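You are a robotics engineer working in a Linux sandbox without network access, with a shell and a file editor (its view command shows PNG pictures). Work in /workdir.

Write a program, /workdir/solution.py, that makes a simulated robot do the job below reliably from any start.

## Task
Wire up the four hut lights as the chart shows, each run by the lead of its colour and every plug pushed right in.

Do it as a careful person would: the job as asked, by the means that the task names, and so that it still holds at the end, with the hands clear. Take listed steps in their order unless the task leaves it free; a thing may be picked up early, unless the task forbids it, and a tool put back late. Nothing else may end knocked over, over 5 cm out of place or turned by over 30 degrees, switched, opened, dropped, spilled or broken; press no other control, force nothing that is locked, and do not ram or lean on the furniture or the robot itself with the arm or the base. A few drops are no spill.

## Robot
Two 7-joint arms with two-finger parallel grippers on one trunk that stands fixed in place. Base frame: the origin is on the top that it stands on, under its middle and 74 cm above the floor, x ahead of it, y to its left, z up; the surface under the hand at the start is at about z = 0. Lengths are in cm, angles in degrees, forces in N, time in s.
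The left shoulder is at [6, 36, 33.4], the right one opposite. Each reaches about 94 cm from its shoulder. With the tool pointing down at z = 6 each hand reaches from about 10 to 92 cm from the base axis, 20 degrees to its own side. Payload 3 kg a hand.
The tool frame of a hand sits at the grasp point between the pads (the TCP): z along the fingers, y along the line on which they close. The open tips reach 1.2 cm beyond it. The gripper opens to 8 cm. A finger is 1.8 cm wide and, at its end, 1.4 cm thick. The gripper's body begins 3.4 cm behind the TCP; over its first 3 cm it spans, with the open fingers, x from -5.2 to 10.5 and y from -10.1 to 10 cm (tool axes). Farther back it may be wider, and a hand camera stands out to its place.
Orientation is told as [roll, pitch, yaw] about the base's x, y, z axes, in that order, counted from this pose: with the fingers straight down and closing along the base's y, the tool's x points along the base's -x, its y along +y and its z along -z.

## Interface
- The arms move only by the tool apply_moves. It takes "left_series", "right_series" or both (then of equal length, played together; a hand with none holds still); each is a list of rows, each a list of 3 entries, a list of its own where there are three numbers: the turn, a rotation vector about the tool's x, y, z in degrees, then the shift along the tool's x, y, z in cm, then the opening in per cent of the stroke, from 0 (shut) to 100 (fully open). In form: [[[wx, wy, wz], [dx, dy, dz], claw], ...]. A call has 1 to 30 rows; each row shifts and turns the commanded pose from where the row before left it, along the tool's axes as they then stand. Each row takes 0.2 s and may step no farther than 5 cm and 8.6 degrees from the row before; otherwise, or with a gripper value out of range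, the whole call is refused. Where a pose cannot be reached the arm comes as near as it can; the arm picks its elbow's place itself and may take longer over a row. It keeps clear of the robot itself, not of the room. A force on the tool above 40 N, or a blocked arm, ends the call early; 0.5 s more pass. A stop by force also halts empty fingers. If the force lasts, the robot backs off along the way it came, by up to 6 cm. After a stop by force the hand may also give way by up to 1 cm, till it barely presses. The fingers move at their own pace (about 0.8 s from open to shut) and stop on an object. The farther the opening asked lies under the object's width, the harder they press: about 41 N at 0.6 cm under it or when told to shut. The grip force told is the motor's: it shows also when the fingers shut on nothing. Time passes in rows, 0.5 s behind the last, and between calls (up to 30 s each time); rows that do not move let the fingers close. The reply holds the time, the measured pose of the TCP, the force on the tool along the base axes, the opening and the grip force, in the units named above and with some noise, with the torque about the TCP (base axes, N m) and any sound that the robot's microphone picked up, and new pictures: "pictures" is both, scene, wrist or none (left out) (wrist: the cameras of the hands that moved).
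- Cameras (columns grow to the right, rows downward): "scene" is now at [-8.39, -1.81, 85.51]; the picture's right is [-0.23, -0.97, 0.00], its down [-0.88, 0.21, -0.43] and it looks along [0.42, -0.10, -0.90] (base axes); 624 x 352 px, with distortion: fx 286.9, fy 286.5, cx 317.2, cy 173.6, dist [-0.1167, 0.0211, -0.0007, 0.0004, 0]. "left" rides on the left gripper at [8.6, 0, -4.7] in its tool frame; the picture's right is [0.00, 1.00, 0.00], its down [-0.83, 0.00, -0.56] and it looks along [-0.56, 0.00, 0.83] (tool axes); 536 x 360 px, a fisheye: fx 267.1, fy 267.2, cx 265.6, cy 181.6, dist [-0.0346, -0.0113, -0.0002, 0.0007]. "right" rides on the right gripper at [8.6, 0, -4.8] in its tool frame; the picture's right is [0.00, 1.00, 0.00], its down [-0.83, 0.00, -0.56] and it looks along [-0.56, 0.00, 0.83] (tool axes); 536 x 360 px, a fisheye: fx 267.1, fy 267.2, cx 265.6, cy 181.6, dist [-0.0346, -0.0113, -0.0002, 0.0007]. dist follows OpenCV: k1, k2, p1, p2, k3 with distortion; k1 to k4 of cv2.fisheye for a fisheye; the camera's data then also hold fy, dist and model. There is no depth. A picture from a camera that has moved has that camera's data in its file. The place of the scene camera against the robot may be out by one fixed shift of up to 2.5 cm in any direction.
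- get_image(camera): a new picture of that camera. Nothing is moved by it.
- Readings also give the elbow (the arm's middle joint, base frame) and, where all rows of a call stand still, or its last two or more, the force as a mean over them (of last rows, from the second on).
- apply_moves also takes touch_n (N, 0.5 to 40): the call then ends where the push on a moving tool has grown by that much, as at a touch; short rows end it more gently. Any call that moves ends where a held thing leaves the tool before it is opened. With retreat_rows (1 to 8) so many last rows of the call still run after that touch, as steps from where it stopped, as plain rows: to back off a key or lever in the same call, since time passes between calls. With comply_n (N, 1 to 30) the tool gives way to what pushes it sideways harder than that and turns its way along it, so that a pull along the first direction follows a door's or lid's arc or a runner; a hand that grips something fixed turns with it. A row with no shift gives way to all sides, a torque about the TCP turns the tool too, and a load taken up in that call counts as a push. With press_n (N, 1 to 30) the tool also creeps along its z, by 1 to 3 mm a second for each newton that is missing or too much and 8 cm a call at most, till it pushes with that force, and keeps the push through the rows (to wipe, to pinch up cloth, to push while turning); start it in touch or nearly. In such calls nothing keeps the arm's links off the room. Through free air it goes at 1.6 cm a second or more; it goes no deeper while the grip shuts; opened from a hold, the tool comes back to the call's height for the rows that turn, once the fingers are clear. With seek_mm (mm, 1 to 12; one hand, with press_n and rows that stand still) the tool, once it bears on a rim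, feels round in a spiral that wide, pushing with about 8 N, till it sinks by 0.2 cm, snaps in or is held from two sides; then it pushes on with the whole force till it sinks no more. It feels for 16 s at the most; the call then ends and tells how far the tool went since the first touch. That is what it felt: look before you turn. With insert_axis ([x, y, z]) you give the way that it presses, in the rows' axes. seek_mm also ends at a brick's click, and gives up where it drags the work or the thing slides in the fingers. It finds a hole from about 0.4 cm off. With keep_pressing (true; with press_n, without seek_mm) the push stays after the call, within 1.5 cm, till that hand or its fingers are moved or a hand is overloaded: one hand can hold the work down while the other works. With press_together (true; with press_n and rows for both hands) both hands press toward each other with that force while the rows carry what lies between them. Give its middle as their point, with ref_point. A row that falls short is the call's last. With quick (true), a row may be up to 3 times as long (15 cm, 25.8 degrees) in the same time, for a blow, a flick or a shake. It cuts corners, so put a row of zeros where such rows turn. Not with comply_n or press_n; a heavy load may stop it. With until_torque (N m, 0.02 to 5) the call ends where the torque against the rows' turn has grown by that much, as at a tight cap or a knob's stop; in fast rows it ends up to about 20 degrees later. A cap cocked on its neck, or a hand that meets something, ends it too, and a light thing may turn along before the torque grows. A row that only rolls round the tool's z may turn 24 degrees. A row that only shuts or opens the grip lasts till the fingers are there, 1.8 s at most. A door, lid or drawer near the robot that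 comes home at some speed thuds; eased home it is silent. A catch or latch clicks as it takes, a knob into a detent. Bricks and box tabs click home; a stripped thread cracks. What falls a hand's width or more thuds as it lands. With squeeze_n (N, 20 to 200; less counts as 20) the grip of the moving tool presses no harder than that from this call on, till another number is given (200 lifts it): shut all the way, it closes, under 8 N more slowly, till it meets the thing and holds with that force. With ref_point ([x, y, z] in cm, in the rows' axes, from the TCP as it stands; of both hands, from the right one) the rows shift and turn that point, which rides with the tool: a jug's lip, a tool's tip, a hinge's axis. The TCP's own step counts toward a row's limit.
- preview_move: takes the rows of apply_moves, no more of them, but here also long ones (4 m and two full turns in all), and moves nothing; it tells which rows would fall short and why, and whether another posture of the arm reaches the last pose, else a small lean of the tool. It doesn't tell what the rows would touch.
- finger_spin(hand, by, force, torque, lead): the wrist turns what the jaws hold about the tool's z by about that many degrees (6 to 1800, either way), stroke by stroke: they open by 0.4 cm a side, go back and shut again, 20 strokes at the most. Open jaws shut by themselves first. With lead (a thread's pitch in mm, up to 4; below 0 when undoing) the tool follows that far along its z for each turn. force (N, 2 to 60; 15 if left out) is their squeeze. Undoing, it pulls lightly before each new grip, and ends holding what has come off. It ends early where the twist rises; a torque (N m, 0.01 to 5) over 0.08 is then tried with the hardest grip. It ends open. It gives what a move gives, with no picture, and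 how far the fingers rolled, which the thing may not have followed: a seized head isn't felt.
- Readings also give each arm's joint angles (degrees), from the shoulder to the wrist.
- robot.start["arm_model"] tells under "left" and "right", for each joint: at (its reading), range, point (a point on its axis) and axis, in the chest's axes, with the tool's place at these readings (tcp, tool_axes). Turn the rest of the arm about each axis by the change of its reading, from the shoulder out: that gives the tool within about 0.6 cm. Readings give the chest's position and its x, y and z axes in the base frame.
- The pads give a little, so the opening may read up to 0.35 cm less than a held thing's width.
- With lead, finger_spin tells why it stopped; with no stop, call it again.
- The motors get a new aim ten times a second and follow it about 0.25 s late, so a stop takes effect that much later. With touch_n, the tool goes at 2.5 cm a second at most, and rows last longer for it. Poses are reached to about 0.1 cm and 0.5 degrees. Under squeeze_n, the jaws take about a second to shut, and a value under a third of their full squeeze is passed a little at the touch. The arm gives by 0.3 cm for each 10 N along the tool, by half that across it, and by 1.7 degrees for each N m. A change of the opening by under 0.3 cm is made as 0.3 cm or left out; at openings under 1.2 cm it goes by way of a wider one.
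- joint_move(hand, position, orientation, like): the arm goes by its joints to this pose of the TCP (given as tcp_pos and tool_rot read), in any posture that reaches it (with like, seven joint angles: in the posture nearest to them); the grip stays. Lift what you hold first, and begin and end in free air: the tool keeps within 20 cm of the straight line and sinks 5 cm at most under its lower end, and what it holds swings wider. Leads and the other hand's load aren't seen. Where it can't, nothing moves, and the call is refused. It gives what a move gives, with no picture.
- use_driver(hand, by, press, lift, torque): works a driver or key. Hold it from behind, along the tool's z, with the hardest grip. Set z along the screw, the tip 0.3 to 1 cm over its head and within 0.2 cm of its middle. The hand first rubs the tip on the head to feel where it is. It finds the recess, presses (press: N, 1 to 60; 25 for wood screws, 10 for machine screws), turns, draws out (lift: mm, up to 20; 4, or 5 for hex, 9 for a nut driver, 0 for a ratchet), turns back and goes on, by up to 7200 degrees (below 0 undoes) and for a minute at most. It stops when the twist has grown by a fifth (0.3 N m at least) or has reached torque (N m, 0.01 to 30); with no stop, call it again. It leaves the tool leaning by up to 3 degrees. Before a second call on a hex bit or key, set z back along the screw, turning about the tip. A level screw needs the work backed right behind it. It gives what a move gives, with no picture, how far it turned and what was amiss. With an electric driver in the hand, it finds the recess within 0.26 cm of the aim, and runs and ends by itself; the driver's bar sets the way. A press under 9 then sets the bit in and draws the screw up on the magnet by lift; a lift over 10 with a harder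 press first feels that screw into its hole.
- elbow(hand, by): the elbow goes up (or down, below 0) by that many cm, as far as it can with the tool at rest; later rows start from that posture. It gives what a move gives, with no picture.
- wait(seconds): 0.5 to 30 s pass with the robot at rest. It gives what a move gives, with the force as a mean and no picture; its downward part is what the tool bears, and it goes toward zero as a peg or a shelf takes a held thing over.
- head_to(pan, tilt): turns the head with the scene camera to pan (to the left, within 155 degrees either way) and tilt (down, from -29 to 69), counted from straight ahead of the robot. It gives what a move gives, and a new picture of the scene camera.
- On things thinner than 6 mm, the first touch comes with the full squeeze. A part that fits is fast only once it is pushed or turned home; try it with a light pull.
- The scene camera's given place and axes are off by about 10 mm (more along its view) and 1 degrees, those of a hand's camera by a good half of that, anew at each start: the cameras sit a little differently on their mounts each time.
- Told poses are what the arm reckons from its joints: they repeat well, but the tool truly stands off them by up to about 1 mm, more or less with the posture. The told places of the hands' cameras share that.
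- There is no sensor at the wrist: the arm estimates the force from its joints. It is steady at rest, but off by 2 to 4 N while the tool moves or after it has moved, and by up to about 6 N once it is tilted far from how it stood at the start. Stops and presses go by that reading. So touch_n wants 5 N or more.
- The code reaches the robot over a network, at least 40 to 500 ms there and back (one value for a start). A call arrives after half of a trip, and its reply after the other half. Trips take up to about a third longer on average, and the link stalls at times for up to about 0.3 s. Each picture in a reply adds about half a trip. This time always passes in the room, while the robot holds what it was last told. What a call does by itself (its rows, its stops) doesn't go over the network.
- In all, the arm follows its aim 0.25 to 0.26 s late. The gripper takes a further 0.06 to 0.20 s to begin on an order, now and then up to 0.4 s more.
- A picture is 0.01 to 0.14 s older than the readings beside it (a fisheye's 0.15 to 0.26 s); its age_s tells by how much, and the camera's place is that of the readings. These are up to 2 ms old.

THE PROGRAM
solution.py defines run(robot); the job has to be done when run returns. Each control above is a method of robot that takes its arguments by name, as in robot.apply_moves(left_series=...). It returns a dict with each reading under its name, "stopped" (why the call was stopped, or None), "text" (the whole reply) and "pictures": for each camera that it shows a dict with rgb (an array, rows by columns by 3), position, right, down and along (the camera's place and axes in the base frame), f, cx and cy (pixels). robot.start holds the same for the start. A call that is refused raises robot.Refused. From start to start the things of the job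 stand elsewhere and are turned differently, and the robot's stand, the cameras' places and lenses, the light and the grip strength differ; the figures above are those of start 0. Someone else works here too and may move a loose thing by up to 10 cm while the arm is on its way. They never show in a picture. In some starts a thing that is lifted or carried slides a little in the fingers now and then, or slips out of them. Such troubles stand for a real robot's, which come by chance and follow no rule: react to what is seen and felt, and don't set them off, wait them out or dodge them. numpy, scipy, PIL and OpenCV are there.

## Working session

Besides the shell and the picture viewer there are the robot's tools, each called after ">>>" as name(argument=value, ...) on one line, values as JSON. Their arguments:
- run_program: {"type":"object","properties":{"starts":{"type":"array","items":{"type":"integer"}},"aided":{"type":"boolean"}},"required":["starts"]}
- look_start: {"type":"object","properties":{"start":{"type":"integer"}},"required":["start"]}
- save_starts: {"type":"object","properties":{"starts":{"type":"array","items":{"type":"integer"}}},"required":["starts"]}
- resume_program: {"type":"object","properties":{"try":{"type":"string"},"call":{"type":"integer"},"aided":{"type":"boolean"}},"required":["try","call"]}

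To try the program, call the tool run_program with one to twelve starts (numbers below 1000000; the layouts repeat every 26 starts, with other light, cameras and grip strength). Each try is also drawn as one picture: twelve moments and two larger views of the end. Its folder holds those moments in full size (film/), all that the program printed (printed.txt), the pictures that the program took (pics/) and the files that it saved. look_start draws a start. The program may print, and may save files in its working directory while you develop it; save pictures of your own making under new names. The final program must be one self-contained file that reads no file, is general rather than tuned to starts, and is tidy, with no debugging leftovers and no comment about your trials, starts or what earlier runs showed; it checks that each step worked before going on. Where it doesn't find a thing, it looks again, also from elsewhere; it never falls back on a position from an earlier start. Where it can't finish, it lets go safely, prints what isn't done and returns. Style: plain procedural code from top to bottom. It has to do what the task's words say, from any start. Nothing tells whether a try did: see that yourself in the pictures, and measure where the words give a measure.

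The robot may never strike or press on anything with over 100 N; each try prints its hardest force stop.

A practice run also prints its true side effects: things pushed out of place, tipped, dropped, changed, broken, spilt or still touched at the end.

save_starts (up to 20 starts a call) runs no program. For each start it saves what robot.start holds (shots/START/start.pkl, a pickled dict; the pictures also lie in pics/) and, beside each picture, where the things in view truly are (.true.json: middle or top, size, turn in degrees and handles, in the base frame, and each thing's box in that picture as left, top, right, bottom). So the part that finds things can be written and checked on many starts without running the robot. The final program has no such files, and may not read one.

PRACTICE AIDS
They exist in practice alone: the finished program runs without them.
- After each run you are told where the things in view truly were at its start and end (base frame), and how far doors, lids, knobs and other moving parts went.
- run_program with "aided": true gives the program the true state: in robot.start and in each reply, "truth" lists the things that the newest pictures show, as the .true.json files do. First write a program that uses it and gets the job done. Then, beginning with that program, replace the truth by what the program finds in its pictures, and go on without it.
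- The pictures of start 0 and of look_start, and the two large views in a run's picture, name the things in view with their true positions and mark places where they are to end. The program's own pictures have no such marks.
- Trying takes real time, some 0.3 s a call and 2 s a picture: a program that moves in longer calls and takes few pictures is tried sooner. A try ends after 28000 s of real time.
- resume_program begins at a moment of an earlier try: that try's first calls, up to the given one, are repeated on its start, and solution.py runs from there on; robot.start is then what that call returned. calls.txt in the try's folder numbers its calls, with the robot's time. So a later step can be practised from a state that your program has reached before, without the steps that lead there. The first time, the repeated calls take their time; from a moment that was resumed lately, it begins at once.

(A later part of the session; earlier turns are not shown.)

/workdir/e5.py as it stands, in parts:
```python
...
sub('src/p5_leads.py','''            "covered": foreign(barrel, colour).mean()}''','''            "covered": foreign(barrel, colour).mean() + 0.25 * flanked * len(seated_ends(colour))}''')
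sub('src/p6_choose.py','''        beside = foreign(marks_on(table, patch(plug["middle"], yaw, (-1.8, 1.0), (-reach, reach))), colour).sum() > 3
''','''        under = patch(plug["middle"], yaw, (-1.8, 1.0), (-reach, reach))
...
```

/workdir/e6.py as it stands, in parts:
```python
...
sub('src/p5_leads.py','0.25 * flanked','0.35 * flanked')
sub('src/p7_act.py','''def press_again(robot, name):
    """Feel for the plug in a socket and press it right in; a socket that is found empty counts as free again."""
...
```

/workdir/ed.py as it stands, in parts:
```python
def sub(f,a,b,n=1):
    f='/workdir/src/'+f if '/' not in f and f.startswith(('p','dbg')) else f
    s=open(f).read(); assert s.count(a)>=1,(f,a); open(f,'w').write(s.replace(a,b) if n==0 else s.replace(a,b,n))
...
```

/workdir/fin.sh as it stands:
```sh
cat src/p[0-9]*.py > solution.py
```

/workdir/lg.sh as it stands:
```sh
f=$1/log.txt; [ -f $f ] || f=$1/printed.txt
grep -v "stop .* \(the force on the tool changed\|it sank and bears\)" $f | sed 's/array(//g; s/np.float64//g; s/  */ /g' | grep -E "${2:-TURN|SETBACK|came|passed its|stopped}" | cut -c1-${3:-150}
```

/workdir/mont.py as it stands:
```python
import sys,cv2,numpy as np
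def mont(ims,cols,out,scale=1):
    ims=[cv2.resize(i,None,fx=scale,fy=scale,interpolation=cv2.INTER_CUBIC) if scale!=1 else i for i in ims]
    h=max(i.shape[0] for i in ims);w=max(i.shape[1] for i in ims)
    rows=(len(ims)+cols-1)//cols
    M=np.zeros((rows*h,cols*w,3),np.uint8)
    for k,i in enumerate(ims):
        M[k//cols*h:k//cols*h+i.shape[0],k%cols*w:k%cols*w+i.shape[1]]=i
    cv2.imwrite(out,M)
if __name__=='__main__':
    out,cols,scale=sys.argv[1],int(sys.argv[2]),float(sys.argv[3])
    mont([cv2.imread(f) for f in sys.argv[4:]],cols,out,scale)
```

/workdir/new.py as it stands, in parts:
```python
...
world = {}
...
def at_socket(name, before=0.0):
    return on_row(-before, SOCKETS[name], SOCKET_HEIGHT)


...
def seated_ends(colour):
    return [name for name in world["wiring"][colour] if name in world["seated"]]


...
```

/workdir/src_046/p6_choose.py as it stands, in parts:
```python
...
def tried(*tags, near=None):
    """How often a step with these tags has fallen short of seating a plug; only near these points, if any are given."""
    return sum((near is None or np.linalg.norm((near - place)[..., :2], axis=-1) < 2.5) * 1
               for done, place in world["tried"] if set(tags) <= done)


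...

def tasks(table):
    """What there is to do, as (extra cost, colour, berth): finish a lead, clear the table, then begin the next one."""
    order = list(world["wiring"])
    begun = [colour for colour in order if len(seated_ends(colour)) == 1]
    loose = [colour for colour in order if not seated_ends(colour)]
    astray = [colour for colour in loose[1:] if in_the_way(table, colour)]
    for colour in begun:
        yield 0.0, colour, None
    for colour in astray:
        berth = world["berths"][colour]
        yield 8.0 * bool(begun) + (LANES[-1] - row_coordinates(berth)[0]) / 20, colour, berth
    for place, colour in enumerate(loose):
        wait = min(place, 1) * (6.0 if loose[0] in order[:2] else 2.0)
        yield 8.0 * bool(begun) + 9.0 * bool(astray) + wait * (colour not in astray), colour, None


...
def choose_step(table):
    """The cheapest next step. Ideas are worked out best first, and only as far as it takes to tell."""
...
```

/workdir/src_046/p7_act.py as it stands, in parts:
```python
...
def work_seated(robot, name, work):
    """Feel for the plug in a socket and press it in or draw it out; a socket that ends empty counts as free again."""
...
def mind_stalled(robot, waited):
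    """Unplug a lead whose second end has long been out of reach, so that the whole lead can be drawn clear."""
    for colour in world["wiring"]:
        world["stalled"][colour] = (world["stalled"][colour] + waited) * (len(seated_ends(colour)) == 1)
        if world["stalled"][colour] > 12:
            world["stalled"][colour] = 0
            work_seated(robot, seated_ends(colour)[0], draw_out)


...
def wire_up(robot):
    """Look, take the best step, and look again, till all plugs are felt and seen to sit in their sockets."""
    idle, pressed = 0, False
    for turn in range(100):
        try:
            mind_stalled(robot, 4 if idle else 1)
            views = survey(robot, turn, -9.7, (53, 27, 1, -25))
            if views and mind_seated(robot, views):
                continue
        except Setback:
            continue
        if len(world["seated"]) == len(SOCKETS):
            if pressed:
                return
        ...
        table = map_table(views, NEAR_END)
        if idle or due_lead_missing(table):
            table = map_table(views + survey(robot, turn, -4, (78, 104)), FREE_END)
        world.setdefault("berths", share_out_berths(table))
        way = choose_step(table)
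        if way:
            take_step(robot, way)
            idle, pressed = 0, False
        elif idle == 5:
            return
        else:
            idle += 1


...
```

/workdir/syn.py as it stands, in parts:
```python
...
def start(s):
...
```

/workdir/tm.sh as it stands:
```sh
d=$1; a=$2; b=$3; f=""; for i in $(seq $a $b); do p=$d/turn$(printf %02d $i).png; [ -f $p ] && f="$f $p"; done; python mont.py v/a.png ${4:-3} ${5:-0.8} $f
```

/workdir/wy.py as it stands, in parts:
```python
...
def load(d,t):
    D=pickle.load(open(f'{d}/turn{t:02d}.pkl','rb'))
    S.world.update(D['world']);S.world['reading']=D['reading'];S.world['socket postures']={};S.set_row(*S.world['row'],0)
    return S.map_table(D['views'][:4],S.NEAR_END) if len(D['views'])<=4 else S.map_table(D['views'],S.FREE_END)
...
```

```bash
cd /workdir && sh lg.sh runs/046_start90055 "TURN|SETBACK|DRAW|40 N" 140 | sed -n 1,32p; sh tm.sh runs/046_start90055 4 21 3 0.55; for a in "90047 410" "90056 1306" "90058 122"; do set -- $a; echo; grep -B4 -A2 "^$2 stop.*40 N" runs/046_start$1/log.txt | cut -c1-170; done
```

```text
126 TURN 0 yellow [32.2 9.3] 111 left tow plug [32.2 9.3] to [47.4 95.5] turn -140 tilt 30 tips 0.33 cost 2.80 cpu 2.2
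192 TURN 1 black [28.5 3.8] 89 left tow plug [28.5 3.8] to [33.4 89.5] turn -180 tilt -12 tips 0.33 cost 2.78 cpu 5.1
254 TURN 2 red [28.8 27. ] 100 left tow plug [28.8 27. ] to [ 40.4 101.5] turn 0 tilt -12 tips 0.33 cost 3.22 cpu 1.9
313 TURN 3 green [36.1 62.4] 115 left tow plug [36.1 62.4] to [ 29.5 -40.5] turn 40 tilt -12 tips 0.33 cost 1.49 cpu 10.6
391 TURN 4 blue [34.3 11.2] -89 left tow cord [37.3 32.8] to [ 17.5 -16.5] turn -19 tilt 8 tips -0.05 cost 2.71 cpu 2.0
445 TURN 5 blue [29.1 12.5] 60 left tow plug [29.1 12.5] to [22.4 83.5] turn -180 tilt -12 tips 0.33 cost 3.59 cpu 1.3
502 TURN 6 green [ 28.1 -40.7] 144 left tow plug [ 28.1 -40.7] to [ 29.5 -34.5] turn -20 tilt -12 tips 0.33 cost 3.29 cpu 0.7
553 TURN 7 green [ 29.3 -34.4] 114 left tow plug [ 29.3 -34.4] to [ 27.5 -28.5] turn -160 tilt 8 tips 0.33 cost 3.69 cpu 1.1
599 TURN 8 green [ 27.6 -28.6] 103 left tow plug [ 27.6 -28.6] to [ 25.5 -22.5] turn -180 tilt 8 tips 0.33 cost 3.41 cpu 2.1
645 TURN 9 green [ 25.8 -22.3] 82 left tow plug [ 25.8 -22.3] to [ 19.5 -16.5] turn 0 tilt 8 tips 0.33 cost 3.20 cpu 2.0
705 TURN 10 green [ 19.5 -16.6] 80 left tow plug [ 19.5 -16.6] to [ 27.5 -25.5] turn 0 tilt 8 tips 0.33 cost 3.54 cpu 2.7
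760 TURN 11 green [ 27.4 -25.6] 82 right 4 turn 0 tilt 12 tips 0.12 cost 3.67 cpu 2.2
836 TURN 12 blue [31.3 31.3] -77 left blue hut turn 0 tilt 30 tips 0.12 cost 11.35 cpu 1.9
912 TURN 13 blue [23.1 0.8] 93 right 2 turn 0 tilt 12 tips 0.12 cost 1.24 cpu 2.5
975 TURN 14 black [26.5 36.7] -102 left IN turn -40 tilt 30 tips 0.12 cost 10.57 cpu 2.1
1051 TURN 15 black [28. 40.6] 78 right cells turn 0 tilt 12 tips 0.12 cost 1.89 cpu 1.6
1159 SETBACK the right arm found no way
1180 TURN 17 yellow [44.4 46.5] -99 left tow plug [44.4 46.5] to [ 27.5 -10.5] turn 0 tilt 8 tips 0.33 cost 0.51 cpu 1.0
1230 TURN 18 yellow [ 27.5 -10.5] -102 left 1 turn 0 tilt 12 tips 0.12 cost 8.39 cpu 1.3
1298 TURN 19 yellow [38.1 36.2] 88 right tow plug [38.1 36.2] to [23.5 16.5] turn 0 tilt 8 tips 0.33 cost 3.91 cpu 1.0
1364 SETBACK the right arm found no way
1389 TURN 20 yellow [23.3 16.6] 69 left yellow hut turn 0 tilt 30 tips 0.12 cost 0.80 cpu 0.9
1458 TURN 21 red [38.9 47.7] -91 left 3 turn 0 tilt 12 tips 0.12 cost 9.31 cpu 3.5
1525 TURN 22 red [26.3 28.9] 86 right red hut turn 0 tilt 30 tips 0.12 cost 2.04 cpu 0.9
1586 stop right stopped in row 4 (right hand): the force on the tool passed its limit at 40 N (the readings are from after the stop); the co
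1607 SETBACK the right arm found no way
1626 DRAW OUT 4
1680 TURN 24 green [ 33.9 -21.3] 3 left tow plug [ 33.9 -21.3] to [ 25.5 -40.5] turn -180 tilt -12 tips 0.33 cost 0.74 cpu 1.2
1735 TURN 25 green [37.8 0.9] 90 right tow plug [37.8 0.9] to [27.5 22.5] turn 90 tilt -12 tips 0.33 cost 1.33 cpu 1.9
1763 SETBACK it did not come up
1788 TURN 26 green [37.2 0.9] 96 right tow cord [ 32.6 -19.8] to [25.4 37.5] turn -34 tilt 30 tips -0.05 cost 3.08 cpu 8.8
1816 SETBACK the fingers did not get it

277 shut 1.23 [35.01 45.86  1.64]
314 TURN 3 red [19.3 32.8] 92 left tow cord [19.6 21.8] to [28.6 95.5] turn 6 tilt 8 tips -0.05 cost 4.90 cpu 5.2
338 shut 0.26 [19.6  21.59  1.36]
378 TURN 4 green [17.6  8.9] 96 left tow cord [18.3 -6.7] to [24.5 21.6] turn 27 tilt 30 tips -0.05 cost 1.94 cpu 12.8
410 stop left stopped in row 1 (left hand): the force on the tool passed its limit at 40 N (the readings are from after the stop); the commanded pose is now the mea
410 shut 1.41 [18.78 -7.44  1.56]
410 SETBACK the fingers did not get it

1237 shut 1.22 [32.6  39.66  1.62]
1256 stop left stopped in row 3 (left hand): it sank and bears again, or is held from two sides; the commanded pose is now the measured one
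1256 seek 20 [37.35 -9.23  3.49] 1.22 [-1.5 -1.6  0.5] SNAP
1280 TURN 18 yellow [30.3 37.2] 79 right tow cord [27.2 12.7] to [23.5  4.5] turn 0 tilt 8 tips -0.05 cost 4.62 cpu 0.5
1306 stop right stopped in row 10 (right hand): the force on the tool passed its limit at 40 N (the readings are from after the stop); the commanded pose is now the m
1308 shut 0.15 [27.22 12.53  1.34]
1334 TURN 19 yellow [28.5 28.3] 70 right yellow hut turn 0 tilt 30 tips 0.12 cost 1.34 cpu 1.0

0 row [ 37.54 -13.79   0.  ] 1.0790341437175925 2.5
78 row [ 39.51 -13.46   0.  ] -0.09711838664610184 0.0
106 TURN 0 red [35.7 19.8] 81 left tow cord [32.5  4.2] to [47.7 85.6] turn -13 tilt 8 tips -0.05 cost 3.70 cpu 2.2
122 stop left stopped in row 9 (left hand): the force on the tool passed its limit at 40 N (the readings are from after the stop); the commanded pose is now the mea
124 shut 0.27 [32.44  4.05  1.36]
157 TURN 1 black [26.   7.2] 94 left tow plug [26.   7.2] to [33.7 89.5] turn -180 tilt 8 tips 0.33 cost 2.77 cpu 4.2
```

View /workdir/v/a.png

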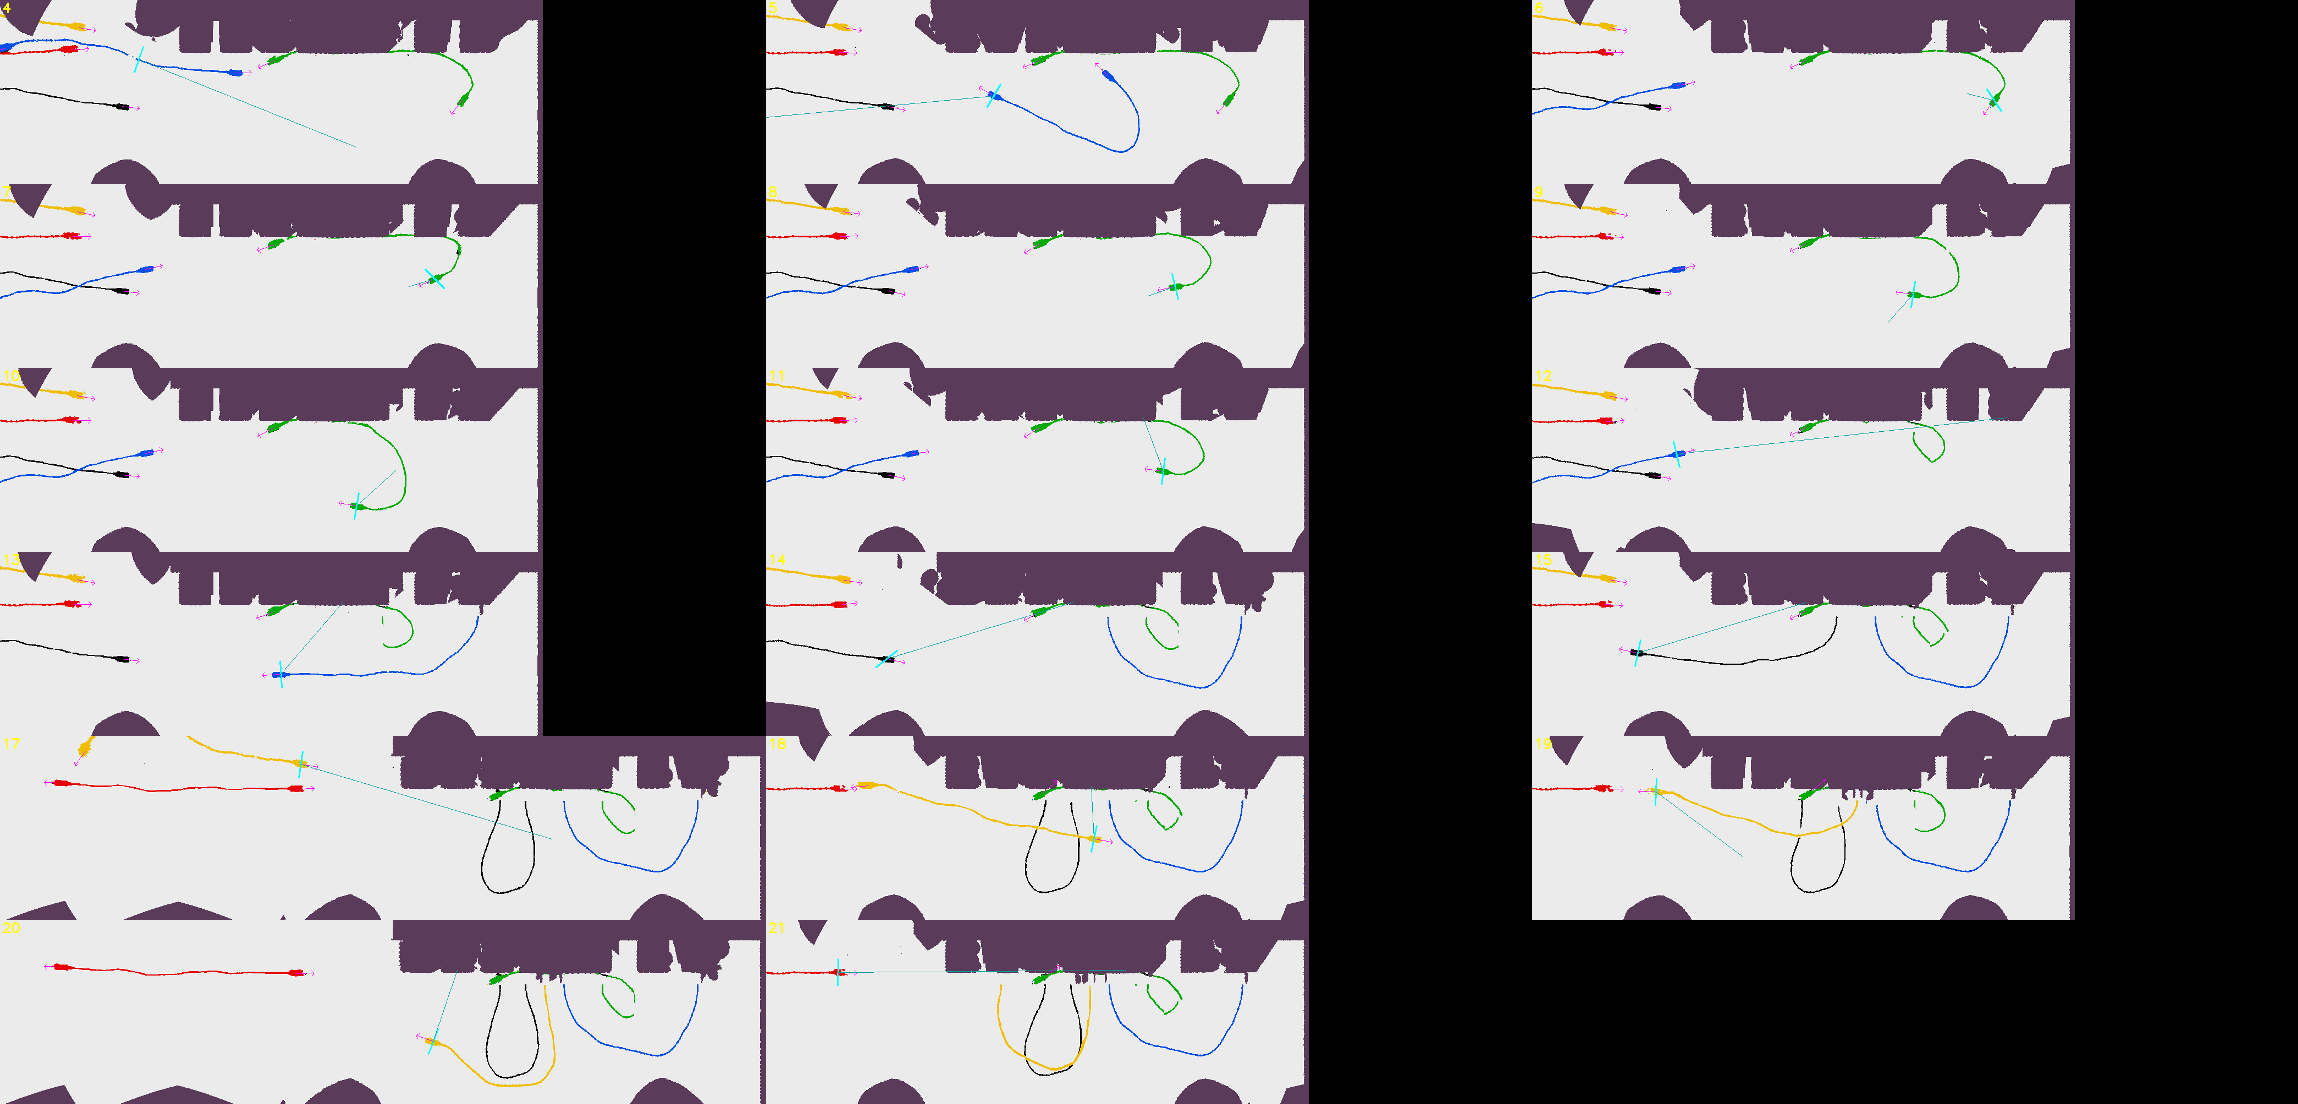

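```bash
cd /workdir && cat > sw.py <<'E'
import glob,re,pickle,sys
for d in sorted(sum([glob.glob(a) for a in sys.argv[1:]],[])):
    try: L=open(d+'/log.txt').read()
    except: continue
    s='';flag=False
    for f in sorted(glob.glob(d+'/turn*.pkl')):
        t=int(f[-6:-4]);W=pickle.load(open(f,'rb'))['world']
        begun=[c for c,n in W['wiring'].items() if sum(x in W['seated'] for x in n)==1]
        m=re.search(r'TURN %d (\w+) \[.*?\] \S+ \w+ (.*?) turn.*cost (\S+)'%t,L)
        if not m: s+=' _'; flag|=bool(begun); continue
        k=m.group(2)[4] if m.group(2).startswith('tow') else 'S'
        other=begun and m.group(1) not in begun;flag|=bool(other)
        s+=' '+m.group(1)[:3][::2]+k+('!%s(%.0f)'%(begun[0][:3],float(m.group(3))) if other else '')
    if flag: print(d[5:],s)
E
python sw.py 'runs/03[6-9]_*' 'runs/04[0356]_*'
```

```text
040_start61109  ylp bap bup rdc gec geS geS bup bup bup buc buS bup bup bup bup bup bup bup bup bup bup baS!blu(10) baS ylS!blu(9) ylp ylS buc bup bup bup bup bup buS rdc rdp rdp rdp rdp rdS rdS _ _
043_start70244  ylp rdp bac gep geS geS buc ylp bup bup buc ylp buS buc ylp!blu(11) buc buc bup buS ylp baS baS ylS ylp ylS ylS ylS rdS rdS _ _
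046_start90055  ylp bap rdp gep buc bup gep gep gep gep gep geS buS!gre(11) buS baS!gre(11) baS ylp!gre(1) ylS!gre(8) ylp ylS rdS!gre(9) rdS _ gep gep gec gec gec geS geS _ _
```

```bash
cd /workdir && sh lg.sh runs/046_start90059 "TURN|SETBACK|DRAW|40 N|press again" 140 | sed -n 1,34p; for i in $(seq 4 24); do python - <<E
import cv2
i=cv2.imread('runs/046_start90059/turn%02d.png'%$i)
if i is not None: cv2.imwrite('/tmp/q%02d.png'%$i,i[:,-988:])
E
done; python mont.py v/a.png 3 0.55 /tmp/q0[4-9].png /tmp/q1?.png /tmp/q2[0-4].png
```

```text
132 TURN 0 black [28.1 -4.2] 88 left tow plug [28.1 -4.2] to [40.3 84.5] turn -180 tilt 8 tips 0.33 cost 2.44 cpu 5.5
201 TURN 1 red [25.1 5. ] 82 left tow plug [25.1 5. ] to [33.3 96.5] turn 0 tilt 8 tips 0.33 cost 2.68 cpu 1.8
269 TURN 2 blue [34.4 37.6] 113 left tow plug [34.4 37.6] to [22.3 78.5] turn -180 tilt 30 tips 0.33 cost 3.59 cpu 1.5
335 TURN 3 yellow [31.7 32. ] 90 left tow plug [31.7 32. ] to [47.3 90.5] turn 160 tilt 30 tips 0.33 cost 2.38 cpu 1.7
400 TURN 4 green [21.4 -3.7] 84 left tow plug [21.4 -3.7] to [27.5 -3.5] turn 0 tilt 8 tips 0.33 cost 1.90 cpu 1.8
461 TURN 5 green [27.5 -3.6] 82 right tow plug [27.5 -3.6] to [29.4 32.5] turn 0 tilt 8 tips 0.33 cost 2.11 cpu 2.0
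518 TURN 6 green [ 24.4 -20.6] -97 left green hut turn 0 tilt 30 tips 0.12 cost 2.53 cpu 1.0
625 SETBACK it did not go in
659 TURN 7 green [28.5 11.6] -13 right tow plug [28.5 11.6] to [29.4 26.5] turn 0 tilt 8 tips 0.33 cost 1.93 cpu 0.8
721 TURN 8 green [ 24. -18.6] -77 left tow plug [ 24. -18.6] to [ 27.5 -24.5] turn 0 tilt 8 tips 0.33 cost 2.06 cpu 0.5
779 TURN 9 green [ 27.4 -24.4] -75 left green hut turn 0 tilt 30 tips 0.12 cost 2.39 cpu 1.1
836 TURN 10 green [28. 8.3] 83 left 4 turn -20 tilt 12 tips 0.12 cost 1.38 cpu 1.0
914 TURN 11 blue [21.5 79.5] 89 left tow plug [21.5 79.5] to [27.5 -3.5] turn 0 tilt 8 tips 0.33 cost -13.33 cpu 4.2
980 TURN 12 black [29.6 42. ] 78 left tow plug [29.6 42. ] to [40.3 84.5] turn 40 tilt 30 tips 0.33 cost 3.94 cpu 1.1
1038 TURN 13 blue [24.2 46.3] 32 left tow plug [24.2 46.3] to [19.5 -3.5] turn 160 tilt 30 tips 0.33 cost -1.01 cpu 2.0
1110 TURN 14 black [30.8 42.9] 74 left tow plug [30.8 42.9] to [40.3 84.5] turn -180 tilt 30 tips 0.33 cost 3.70 cpu 1.0
1166 TURN 15 blue [46. 37.1] -14 left tow plug [46. 37.1] to [ 27.5 -15.5] turn 0 tilt 8 tips 0.33 cost 0.29 cpu 1.7
1225 TURN 16 blue [25.6 26.2] -41 right tow plug [25.6 26.2] to [29.4 32.5] turn -180 tilt 8 tips 0.33 cost 2.86 cpu 1.4
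1280 TURN 17 blue [ 29. -11.4] -100 left tow plug [ 29. -11.4] to [ 27.5 -18.5] turn 0 tilt 8 tips 0.33 cost 3.20 cpu 1.4
1336 TURN 18 blue [ 28. -17.5] -109 left tow plug [ 28. -17.5] to [ 17.5 -15.5] turn 0 tilt 8 tips 0.33 cost 3.92 cpu 1.8
1388 TURN 19 blue [28.6 28. ] -22 right tow plug [28.6 28. ] to [29.4 35.5] turn -180 tilt 8 tips 0.33 cost 4.24 cpu 3.0
1447 TURN 20 black [23.9 17.7] -109 right tow plug [23.9 17.7] to [ 27.5 -15.5] turn 0 tilt 8 tips 0.33 cost 3.37 cpu 3.0
1510 TURN 21 black [33.2 36.3] 90 left tow plug [33.2 36.3] to [40.3 84.5] turn -180 tilt 30 tips 0.33 cost 3.75 cpu 1.3
1578 TURN 22 blue [21.1 -7.4] -118 left tow plug [21.1 -7.4] to [ 19.5 -15.5] turn 0 tilt 8 tips 0.33 cost 3.58 cpu 2.2
1629 TURN 23 blue [ 19.7 -15.3] -120 left tow plug [ 19.7 -15.3] to [ 25.5 -18.5] turn 0 tilt 8 tips 0.33 cost 4.14 cpu 2.4
1679 TURN 24 blue [ 25.7 -18.4] -121 left 2 turn 0 tilt 12 tips 0.12 cost 4.60 cpu 2.7
1735 TURN 25 blue [31.5 20.1] -30 right blue hut turn 40 tilt 30 tips 0.12 cost 2.86 cpu 1.1
1812 TURN 26 black [30.9 32.5] -90 right IN turn 0 tilt 12 tips 0.12 cost 2.05 cpu 1.4
1884 TURN 27 black [29.5 34.8] 78 right cells turn 0 tilt 12 tips 0.12 cost 1.23 cpu 1.6
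1941 TURN 28 yellow [42.9 41.2] -97 left 1 turn 0 tilt 12 tips 0.12 cost 1.45 cpu 1.9
2027 TURN 29 yellow [29.9 31.5] 77 left yellow hut turn 20 tilt 30 tips 0.12 cost 2.60 cpu 1.2
2100 TURN 30 red [28.5 47.3] -110 left 3 turn 0 tilt 30 tips 0.12 cost 1.74 cpu 1.8
2177 TURN 31 red [24.2 23.5] 87 left red hut turn 0 tilt 30 tips 0.12 cost 1.03 cpu 0.8
2246 press again red hut
```

View /workdir/v/a.png

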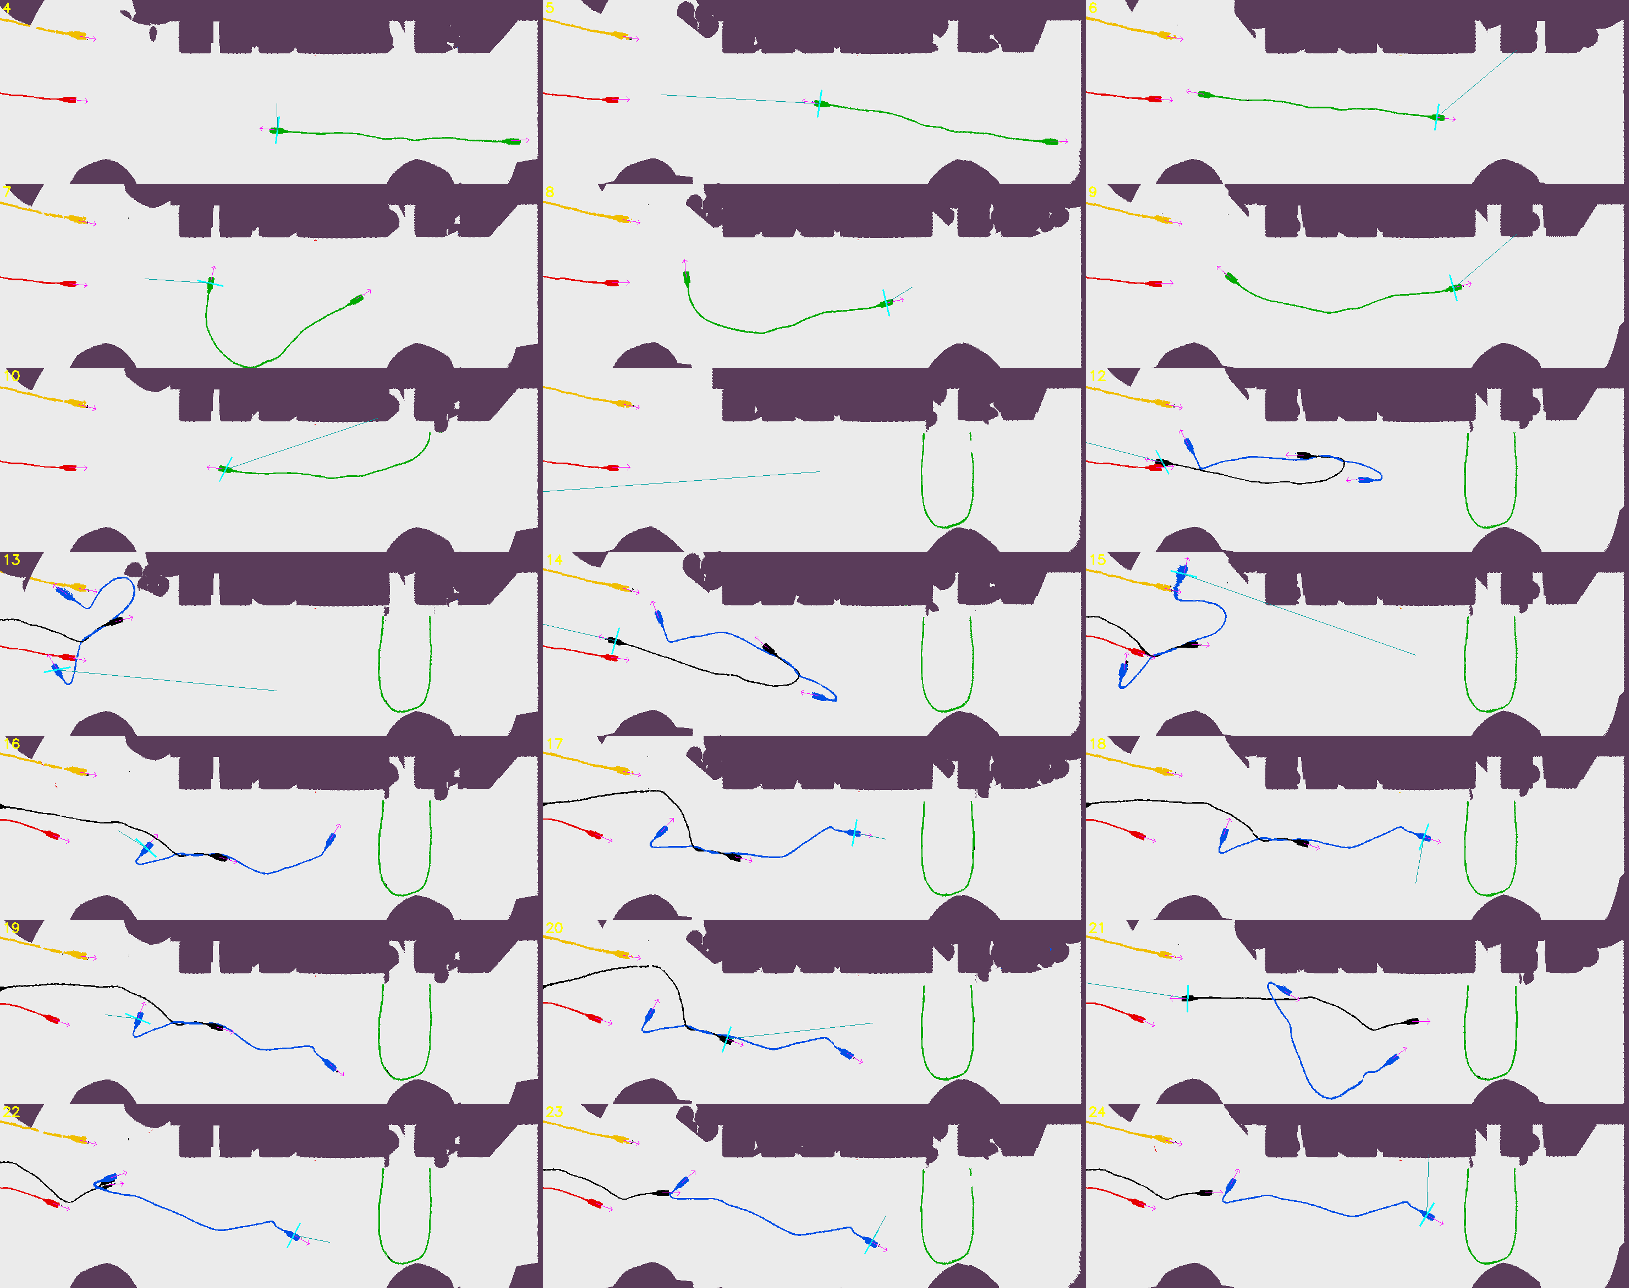

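```bash
cd /workdir && cat > e7.py <<'E'
from ed import sub
sub('src/p6_choose.py','''    for place, colour in enumerate(loose):
        wait''','''    if any(may_unplug(colour) for colour in begun):
        return
    for place, colour in enumerate(loose):
        wait''')
sub('src/p6_choose.py','''def tasks(table):''','''def may_unplug(colour):
    """Whether a lead that can't be finished may still be unplugged for a fresh start."""
    return tried(colour, "unplug") < 3


def tasks(table):''')
sub('src/p7_act.py','''        if world["stalled"][colour] > 12:
            world["stalled"][colour] = 0
            work_seated(robot, seated_ends(colour)[0], draw_out)
''','''        if world["stalled"][colour] > 12 and may_unplug(colour):
            name, world["stalled"][colour] = seated_ends(colour)[0], 0
            world["tried"].append(({colour, "unplug"}, at_socket(name)))
            work_seated(robot, name, draw_out)
''')
sub('src/p7_act.py','mind_stalled(robot, 4 if idle else 1)','mind_stalled(robot, 5 if idle else 1)')
sub('src/p7_act.py','elif idle == 5:','elif idle == 9:')
E
PYTHONPATH=. python e7.py && cat src/p[0-9]*.py > new.py; python lint.py new.py | grep -v shadows; awk 'length>120' new.py; diff final_044.py new.py; cat > ck.py <<'E'
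import sys,time
from wy import load,S
for d,t in (('runs/046_start90055',12),('runs/046_start90055',14),('runs/040_start61109',22),('runs/043_start70244',14)):
    T=load(d,t);w=S.choose_step(T);print(d,t,w and (w['grip']['plug']['colour'],w['socket'],w['grip']['part'],round(w['cost'],1)))
E
sh mk.sh; python ck.py
```

```text
unused top {'run'}
no doc: ['unit', 'heading', 'yaw_of', 'wrap', 'tool_places', 'reading', 'joints', 'finger_gap', 'tool_pose', 'to_pixels', 'to_rays', 'level_grid', 'at_socket', 'marks_in', 'on_map', 'marks_on', 'plug_block', 'seated_ends', 'free_sockets', 'plugs_of', 'seated_block', 'run']
946c946,948
<     """The plug that best fits a blob: its boot and cord tell which way its pin points."""
---
>     """The plug that best fits a blob: its boot and cord tell which way its pin points.
> 
>     It counts as covered also where its own cord lies against it, since gripping both would tug at a seated end."""
959a962
>     flanked = max(share(view, turned, (-1.6, 1.6), (1.05, 1.9)) for turned in (yaw, yaw + 180)) > 0.07
962c965
<             "covered": foreign(barrel, colour).mean()}
---
>             "covered": foreign(barrel, colour).mean() + 0.35 * flanked * len(seated_ends(colour))}
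1137c1140
<     """Ways to pick a plug up as it lies and put it in; the tips stay above any other cord that lies beside it."""
---
>     """Ways to pick a plug up as it lies and put it in; the tips stay above any cord that lies beside it."""
1142c1145,1147
<         beside = foreign(marks_on(table, patch(plug["middle"], yaw, (-1.8, 1.0), (-reach, reach))), colour).sum() > 3
---
>         under = patch(plug["middle"], yaw, (-1.8, 1.0), (-reach, reach))
>         marks, apart = marks_on(table, under), abs((under - plug["middle"]) @ heading(plug["yaw"] + 90))
>         beside = (foreign(marks, colour) | ((marks == MARK[colour]) & (apart > 1.4))).sum() > 3
1191c1196,1197
<         lengths = np.maximum(lengths[:1], CORD_LENGTH - lengths[1:])
---
>         tail = (lengths[0] < 10) & (unit(plugs[0]["middle"] - points) @ heading(plugs[0]["yaw"]) > 0.93)
>         lengths = np.maximum(lengths[:1], (CORD_LENGTH - lengths[1:]) * ~tail)
1321a1328,1332
> def may_unplug(colour):
>     """Whether a lead that can't be finished may still be unplugged for a fresh start."""
>     return tried(colour, "unplug") < 3
> 
> 
1332a1344,1345
>     if any(may_unplug(colour) for colour in begun):
>         return
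1555,1556c1568,1583
< def press_again(robot, name):
<     """Feel for the plug in a socket and press it right in; a socket that is found empty counts as free again."""
---
> def press_in(robot, hand, inward):
>     """Press the held plug right in; tells that it is still in its socket."""
>     play(robot, hand, [STILL] * 12, press_n=PUSH + 2, insert_axis=(tool_pose(hand)[1].T @ inward).tolist())
>     return True
> 
> 
> def draw_out(robot, hand, inward):
>     """Draw the held plug straight out and lower it to the table; tells whether it is still in its socket."""
>     if glide(robot, hand, tool_pose(hand)[0] - 4 * inward, step=0.4) > 2 or finger_gap(hand) < 1.0:
>         return True
>     glide(robot, hand, tool_pose(hand)[0] - 1.4 * UP, touch_n=7)
>     return False
> 
> 
> def work_seated(robot, name, work):
>     """Feel for the plug in a socket and press it in or draw it out; a socket that ends empty counts as free again."""
1567,1569c1594
<         if finger_gap(hand) > 1.0:
<             play(robot, hand, [STILL] * 12, press_n=PUSH + 2, insert_axis=(axes.T @ inward).tolist())
<         else:
---
>         if finger_gap(hand) < 1.0 or not work(robot, hand, inward):
1581c1606
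<                 press_again(robot, name)
---
>                 work_seated(robot, name, press_in)
1585a1611,1620
> def mind_stalled(robot, waited):
>     """Unplug a lead whose second end has long been out of reach, so that the whole lead can be drawn clear."""
>     for colour in world["wiring"]:
>         world["stalled"][colour] = (world["stalled"][colour] + waited) * (len(seated_ends(colour)) == 1)
>         if world["stalled"][colour] > 12 and may_unplug(colour):
>             name, world["stalled"][colour] = seated_ends(colour)[0], 0
>             world["tried"].append(({colour, "unplug"}, at_socket(name)))
>             work_seated(robot, name, draw_out)
> 
> 
1591c1626
<                 press_again(robot, name)
---
>                 work_seated(robot, name, press_in)
1668a1704
>             mind_stalled(robot, 5 if idle else 1)
1688c1724
<         elif idle == 5:
---
>         elif idle == 9:
1709c1745
<                   "refused": {hand: np.full((1, 7), 999.0) for hand in HANDS},
---
>                   "refused": {hand: np.full((1, 7), 999.0) for hand in HANDS}, "stalled": dict.fromkeys(MARK, 0),Traceback (most recent call last):
  File "/workdir/ck.py", line 4, in <module>
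    T=load(d,t);w=S.choose_step(T);print(d,t,w and (w['grip']['plug']['colour'],w['socket'],w['grip']['part'],round(w['cost'],1)))
                  ~~~~~~~~~~~~~^^^
  File "/workdir/solution.py", line 1797, in <lambda>
    f=globals()[name]; globals()[name]=lambda *a,**k: g(f,*a,**k)
                                                      ~^^^^^^^^^^
  File "/workdir/solution.py", line 1814, in _
    t0=time.process_time(); way=f(table); save_turn(TURN[0],table,way)
                                          ~~~~~~~~~^^^^^^^^^^^^^^^^^^^
  File "/workdir/solution.py", line 1777, in save_turn
    pickle.dump({'views':world['raw'],'world':{k:v for k,v in world.items() if k not in('reading','socket postures','raw')},'reading':{k:v for k,v in world['reading'].items() if k!='pictures'}},open(f'turn{turn:02d}.pkl','wb'))
                         ~~~~~^^^^^^^
KeyError: 'raw'
```

```bash
cd /workdir && sh fin.sh && cp solution.py final_047.py && python lint.py solution.py | grep -v shadows; wc -l solution.py; awk 'length>120' solution.py | wc -l; python ck.py 2>&1 | tail -20
```

```text
unused top {'run'}
no doc: ['unit', 'heading', 'yaw_of', 'wrap', 'tool_places', 'reading', 'joints', 'finger_gap', 'tool_pose', 'to_pixels', 'to_rays', 'level_grid', 'at_socket', 'marks_in', 'on_map', 'marks_on', 'plug_block', 'seated_ends', 'free_sockets', 'plugs_of', 'seated_block', 'run']
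1756 solution.py
0
runs/046_start90055 12 None
runs/046_start90055 14 None
runs/040_start61109 22 ('blue', None, 'cord', np.float64(6.3))
runs/043_start70244 14 ('yellow', None, 'plug', np.float64(11.3))
```

```bash
cd /workdir && cat fin.sh && ls runs | tail -30 && wc -l src/*
```

```text
cat src/p[0-9]*.py > solution.py
043_start70244
043_start70247
043_start70251
044_start80002
044_start80004
044_start80007
044_start80011
044_start80016
044_start80019
044_start80020
044_start80022
044_start80024
044_start80025
044_start80026
044_start80027
045_start90014
045_start90021
045_start90036
046_start90041
046_start90043
046_start90046
046_start90047
046_start90051
046_start90052
046_start90055
046_start90056
046_start90058
046_start90059
046_start90062
046_start90063
   36 src/dbg.py
   55 src/dbg2.py
   59 src/p0_head.py
  355 src/p1_kin.py
  113 src/p2_move.py
  114 src/p3_see.py
  127 src/p4_row.py
  238 src/p5_leads.py
  373 src/p6_choose.py
  377 src/p7_act.py
 1847 total
```

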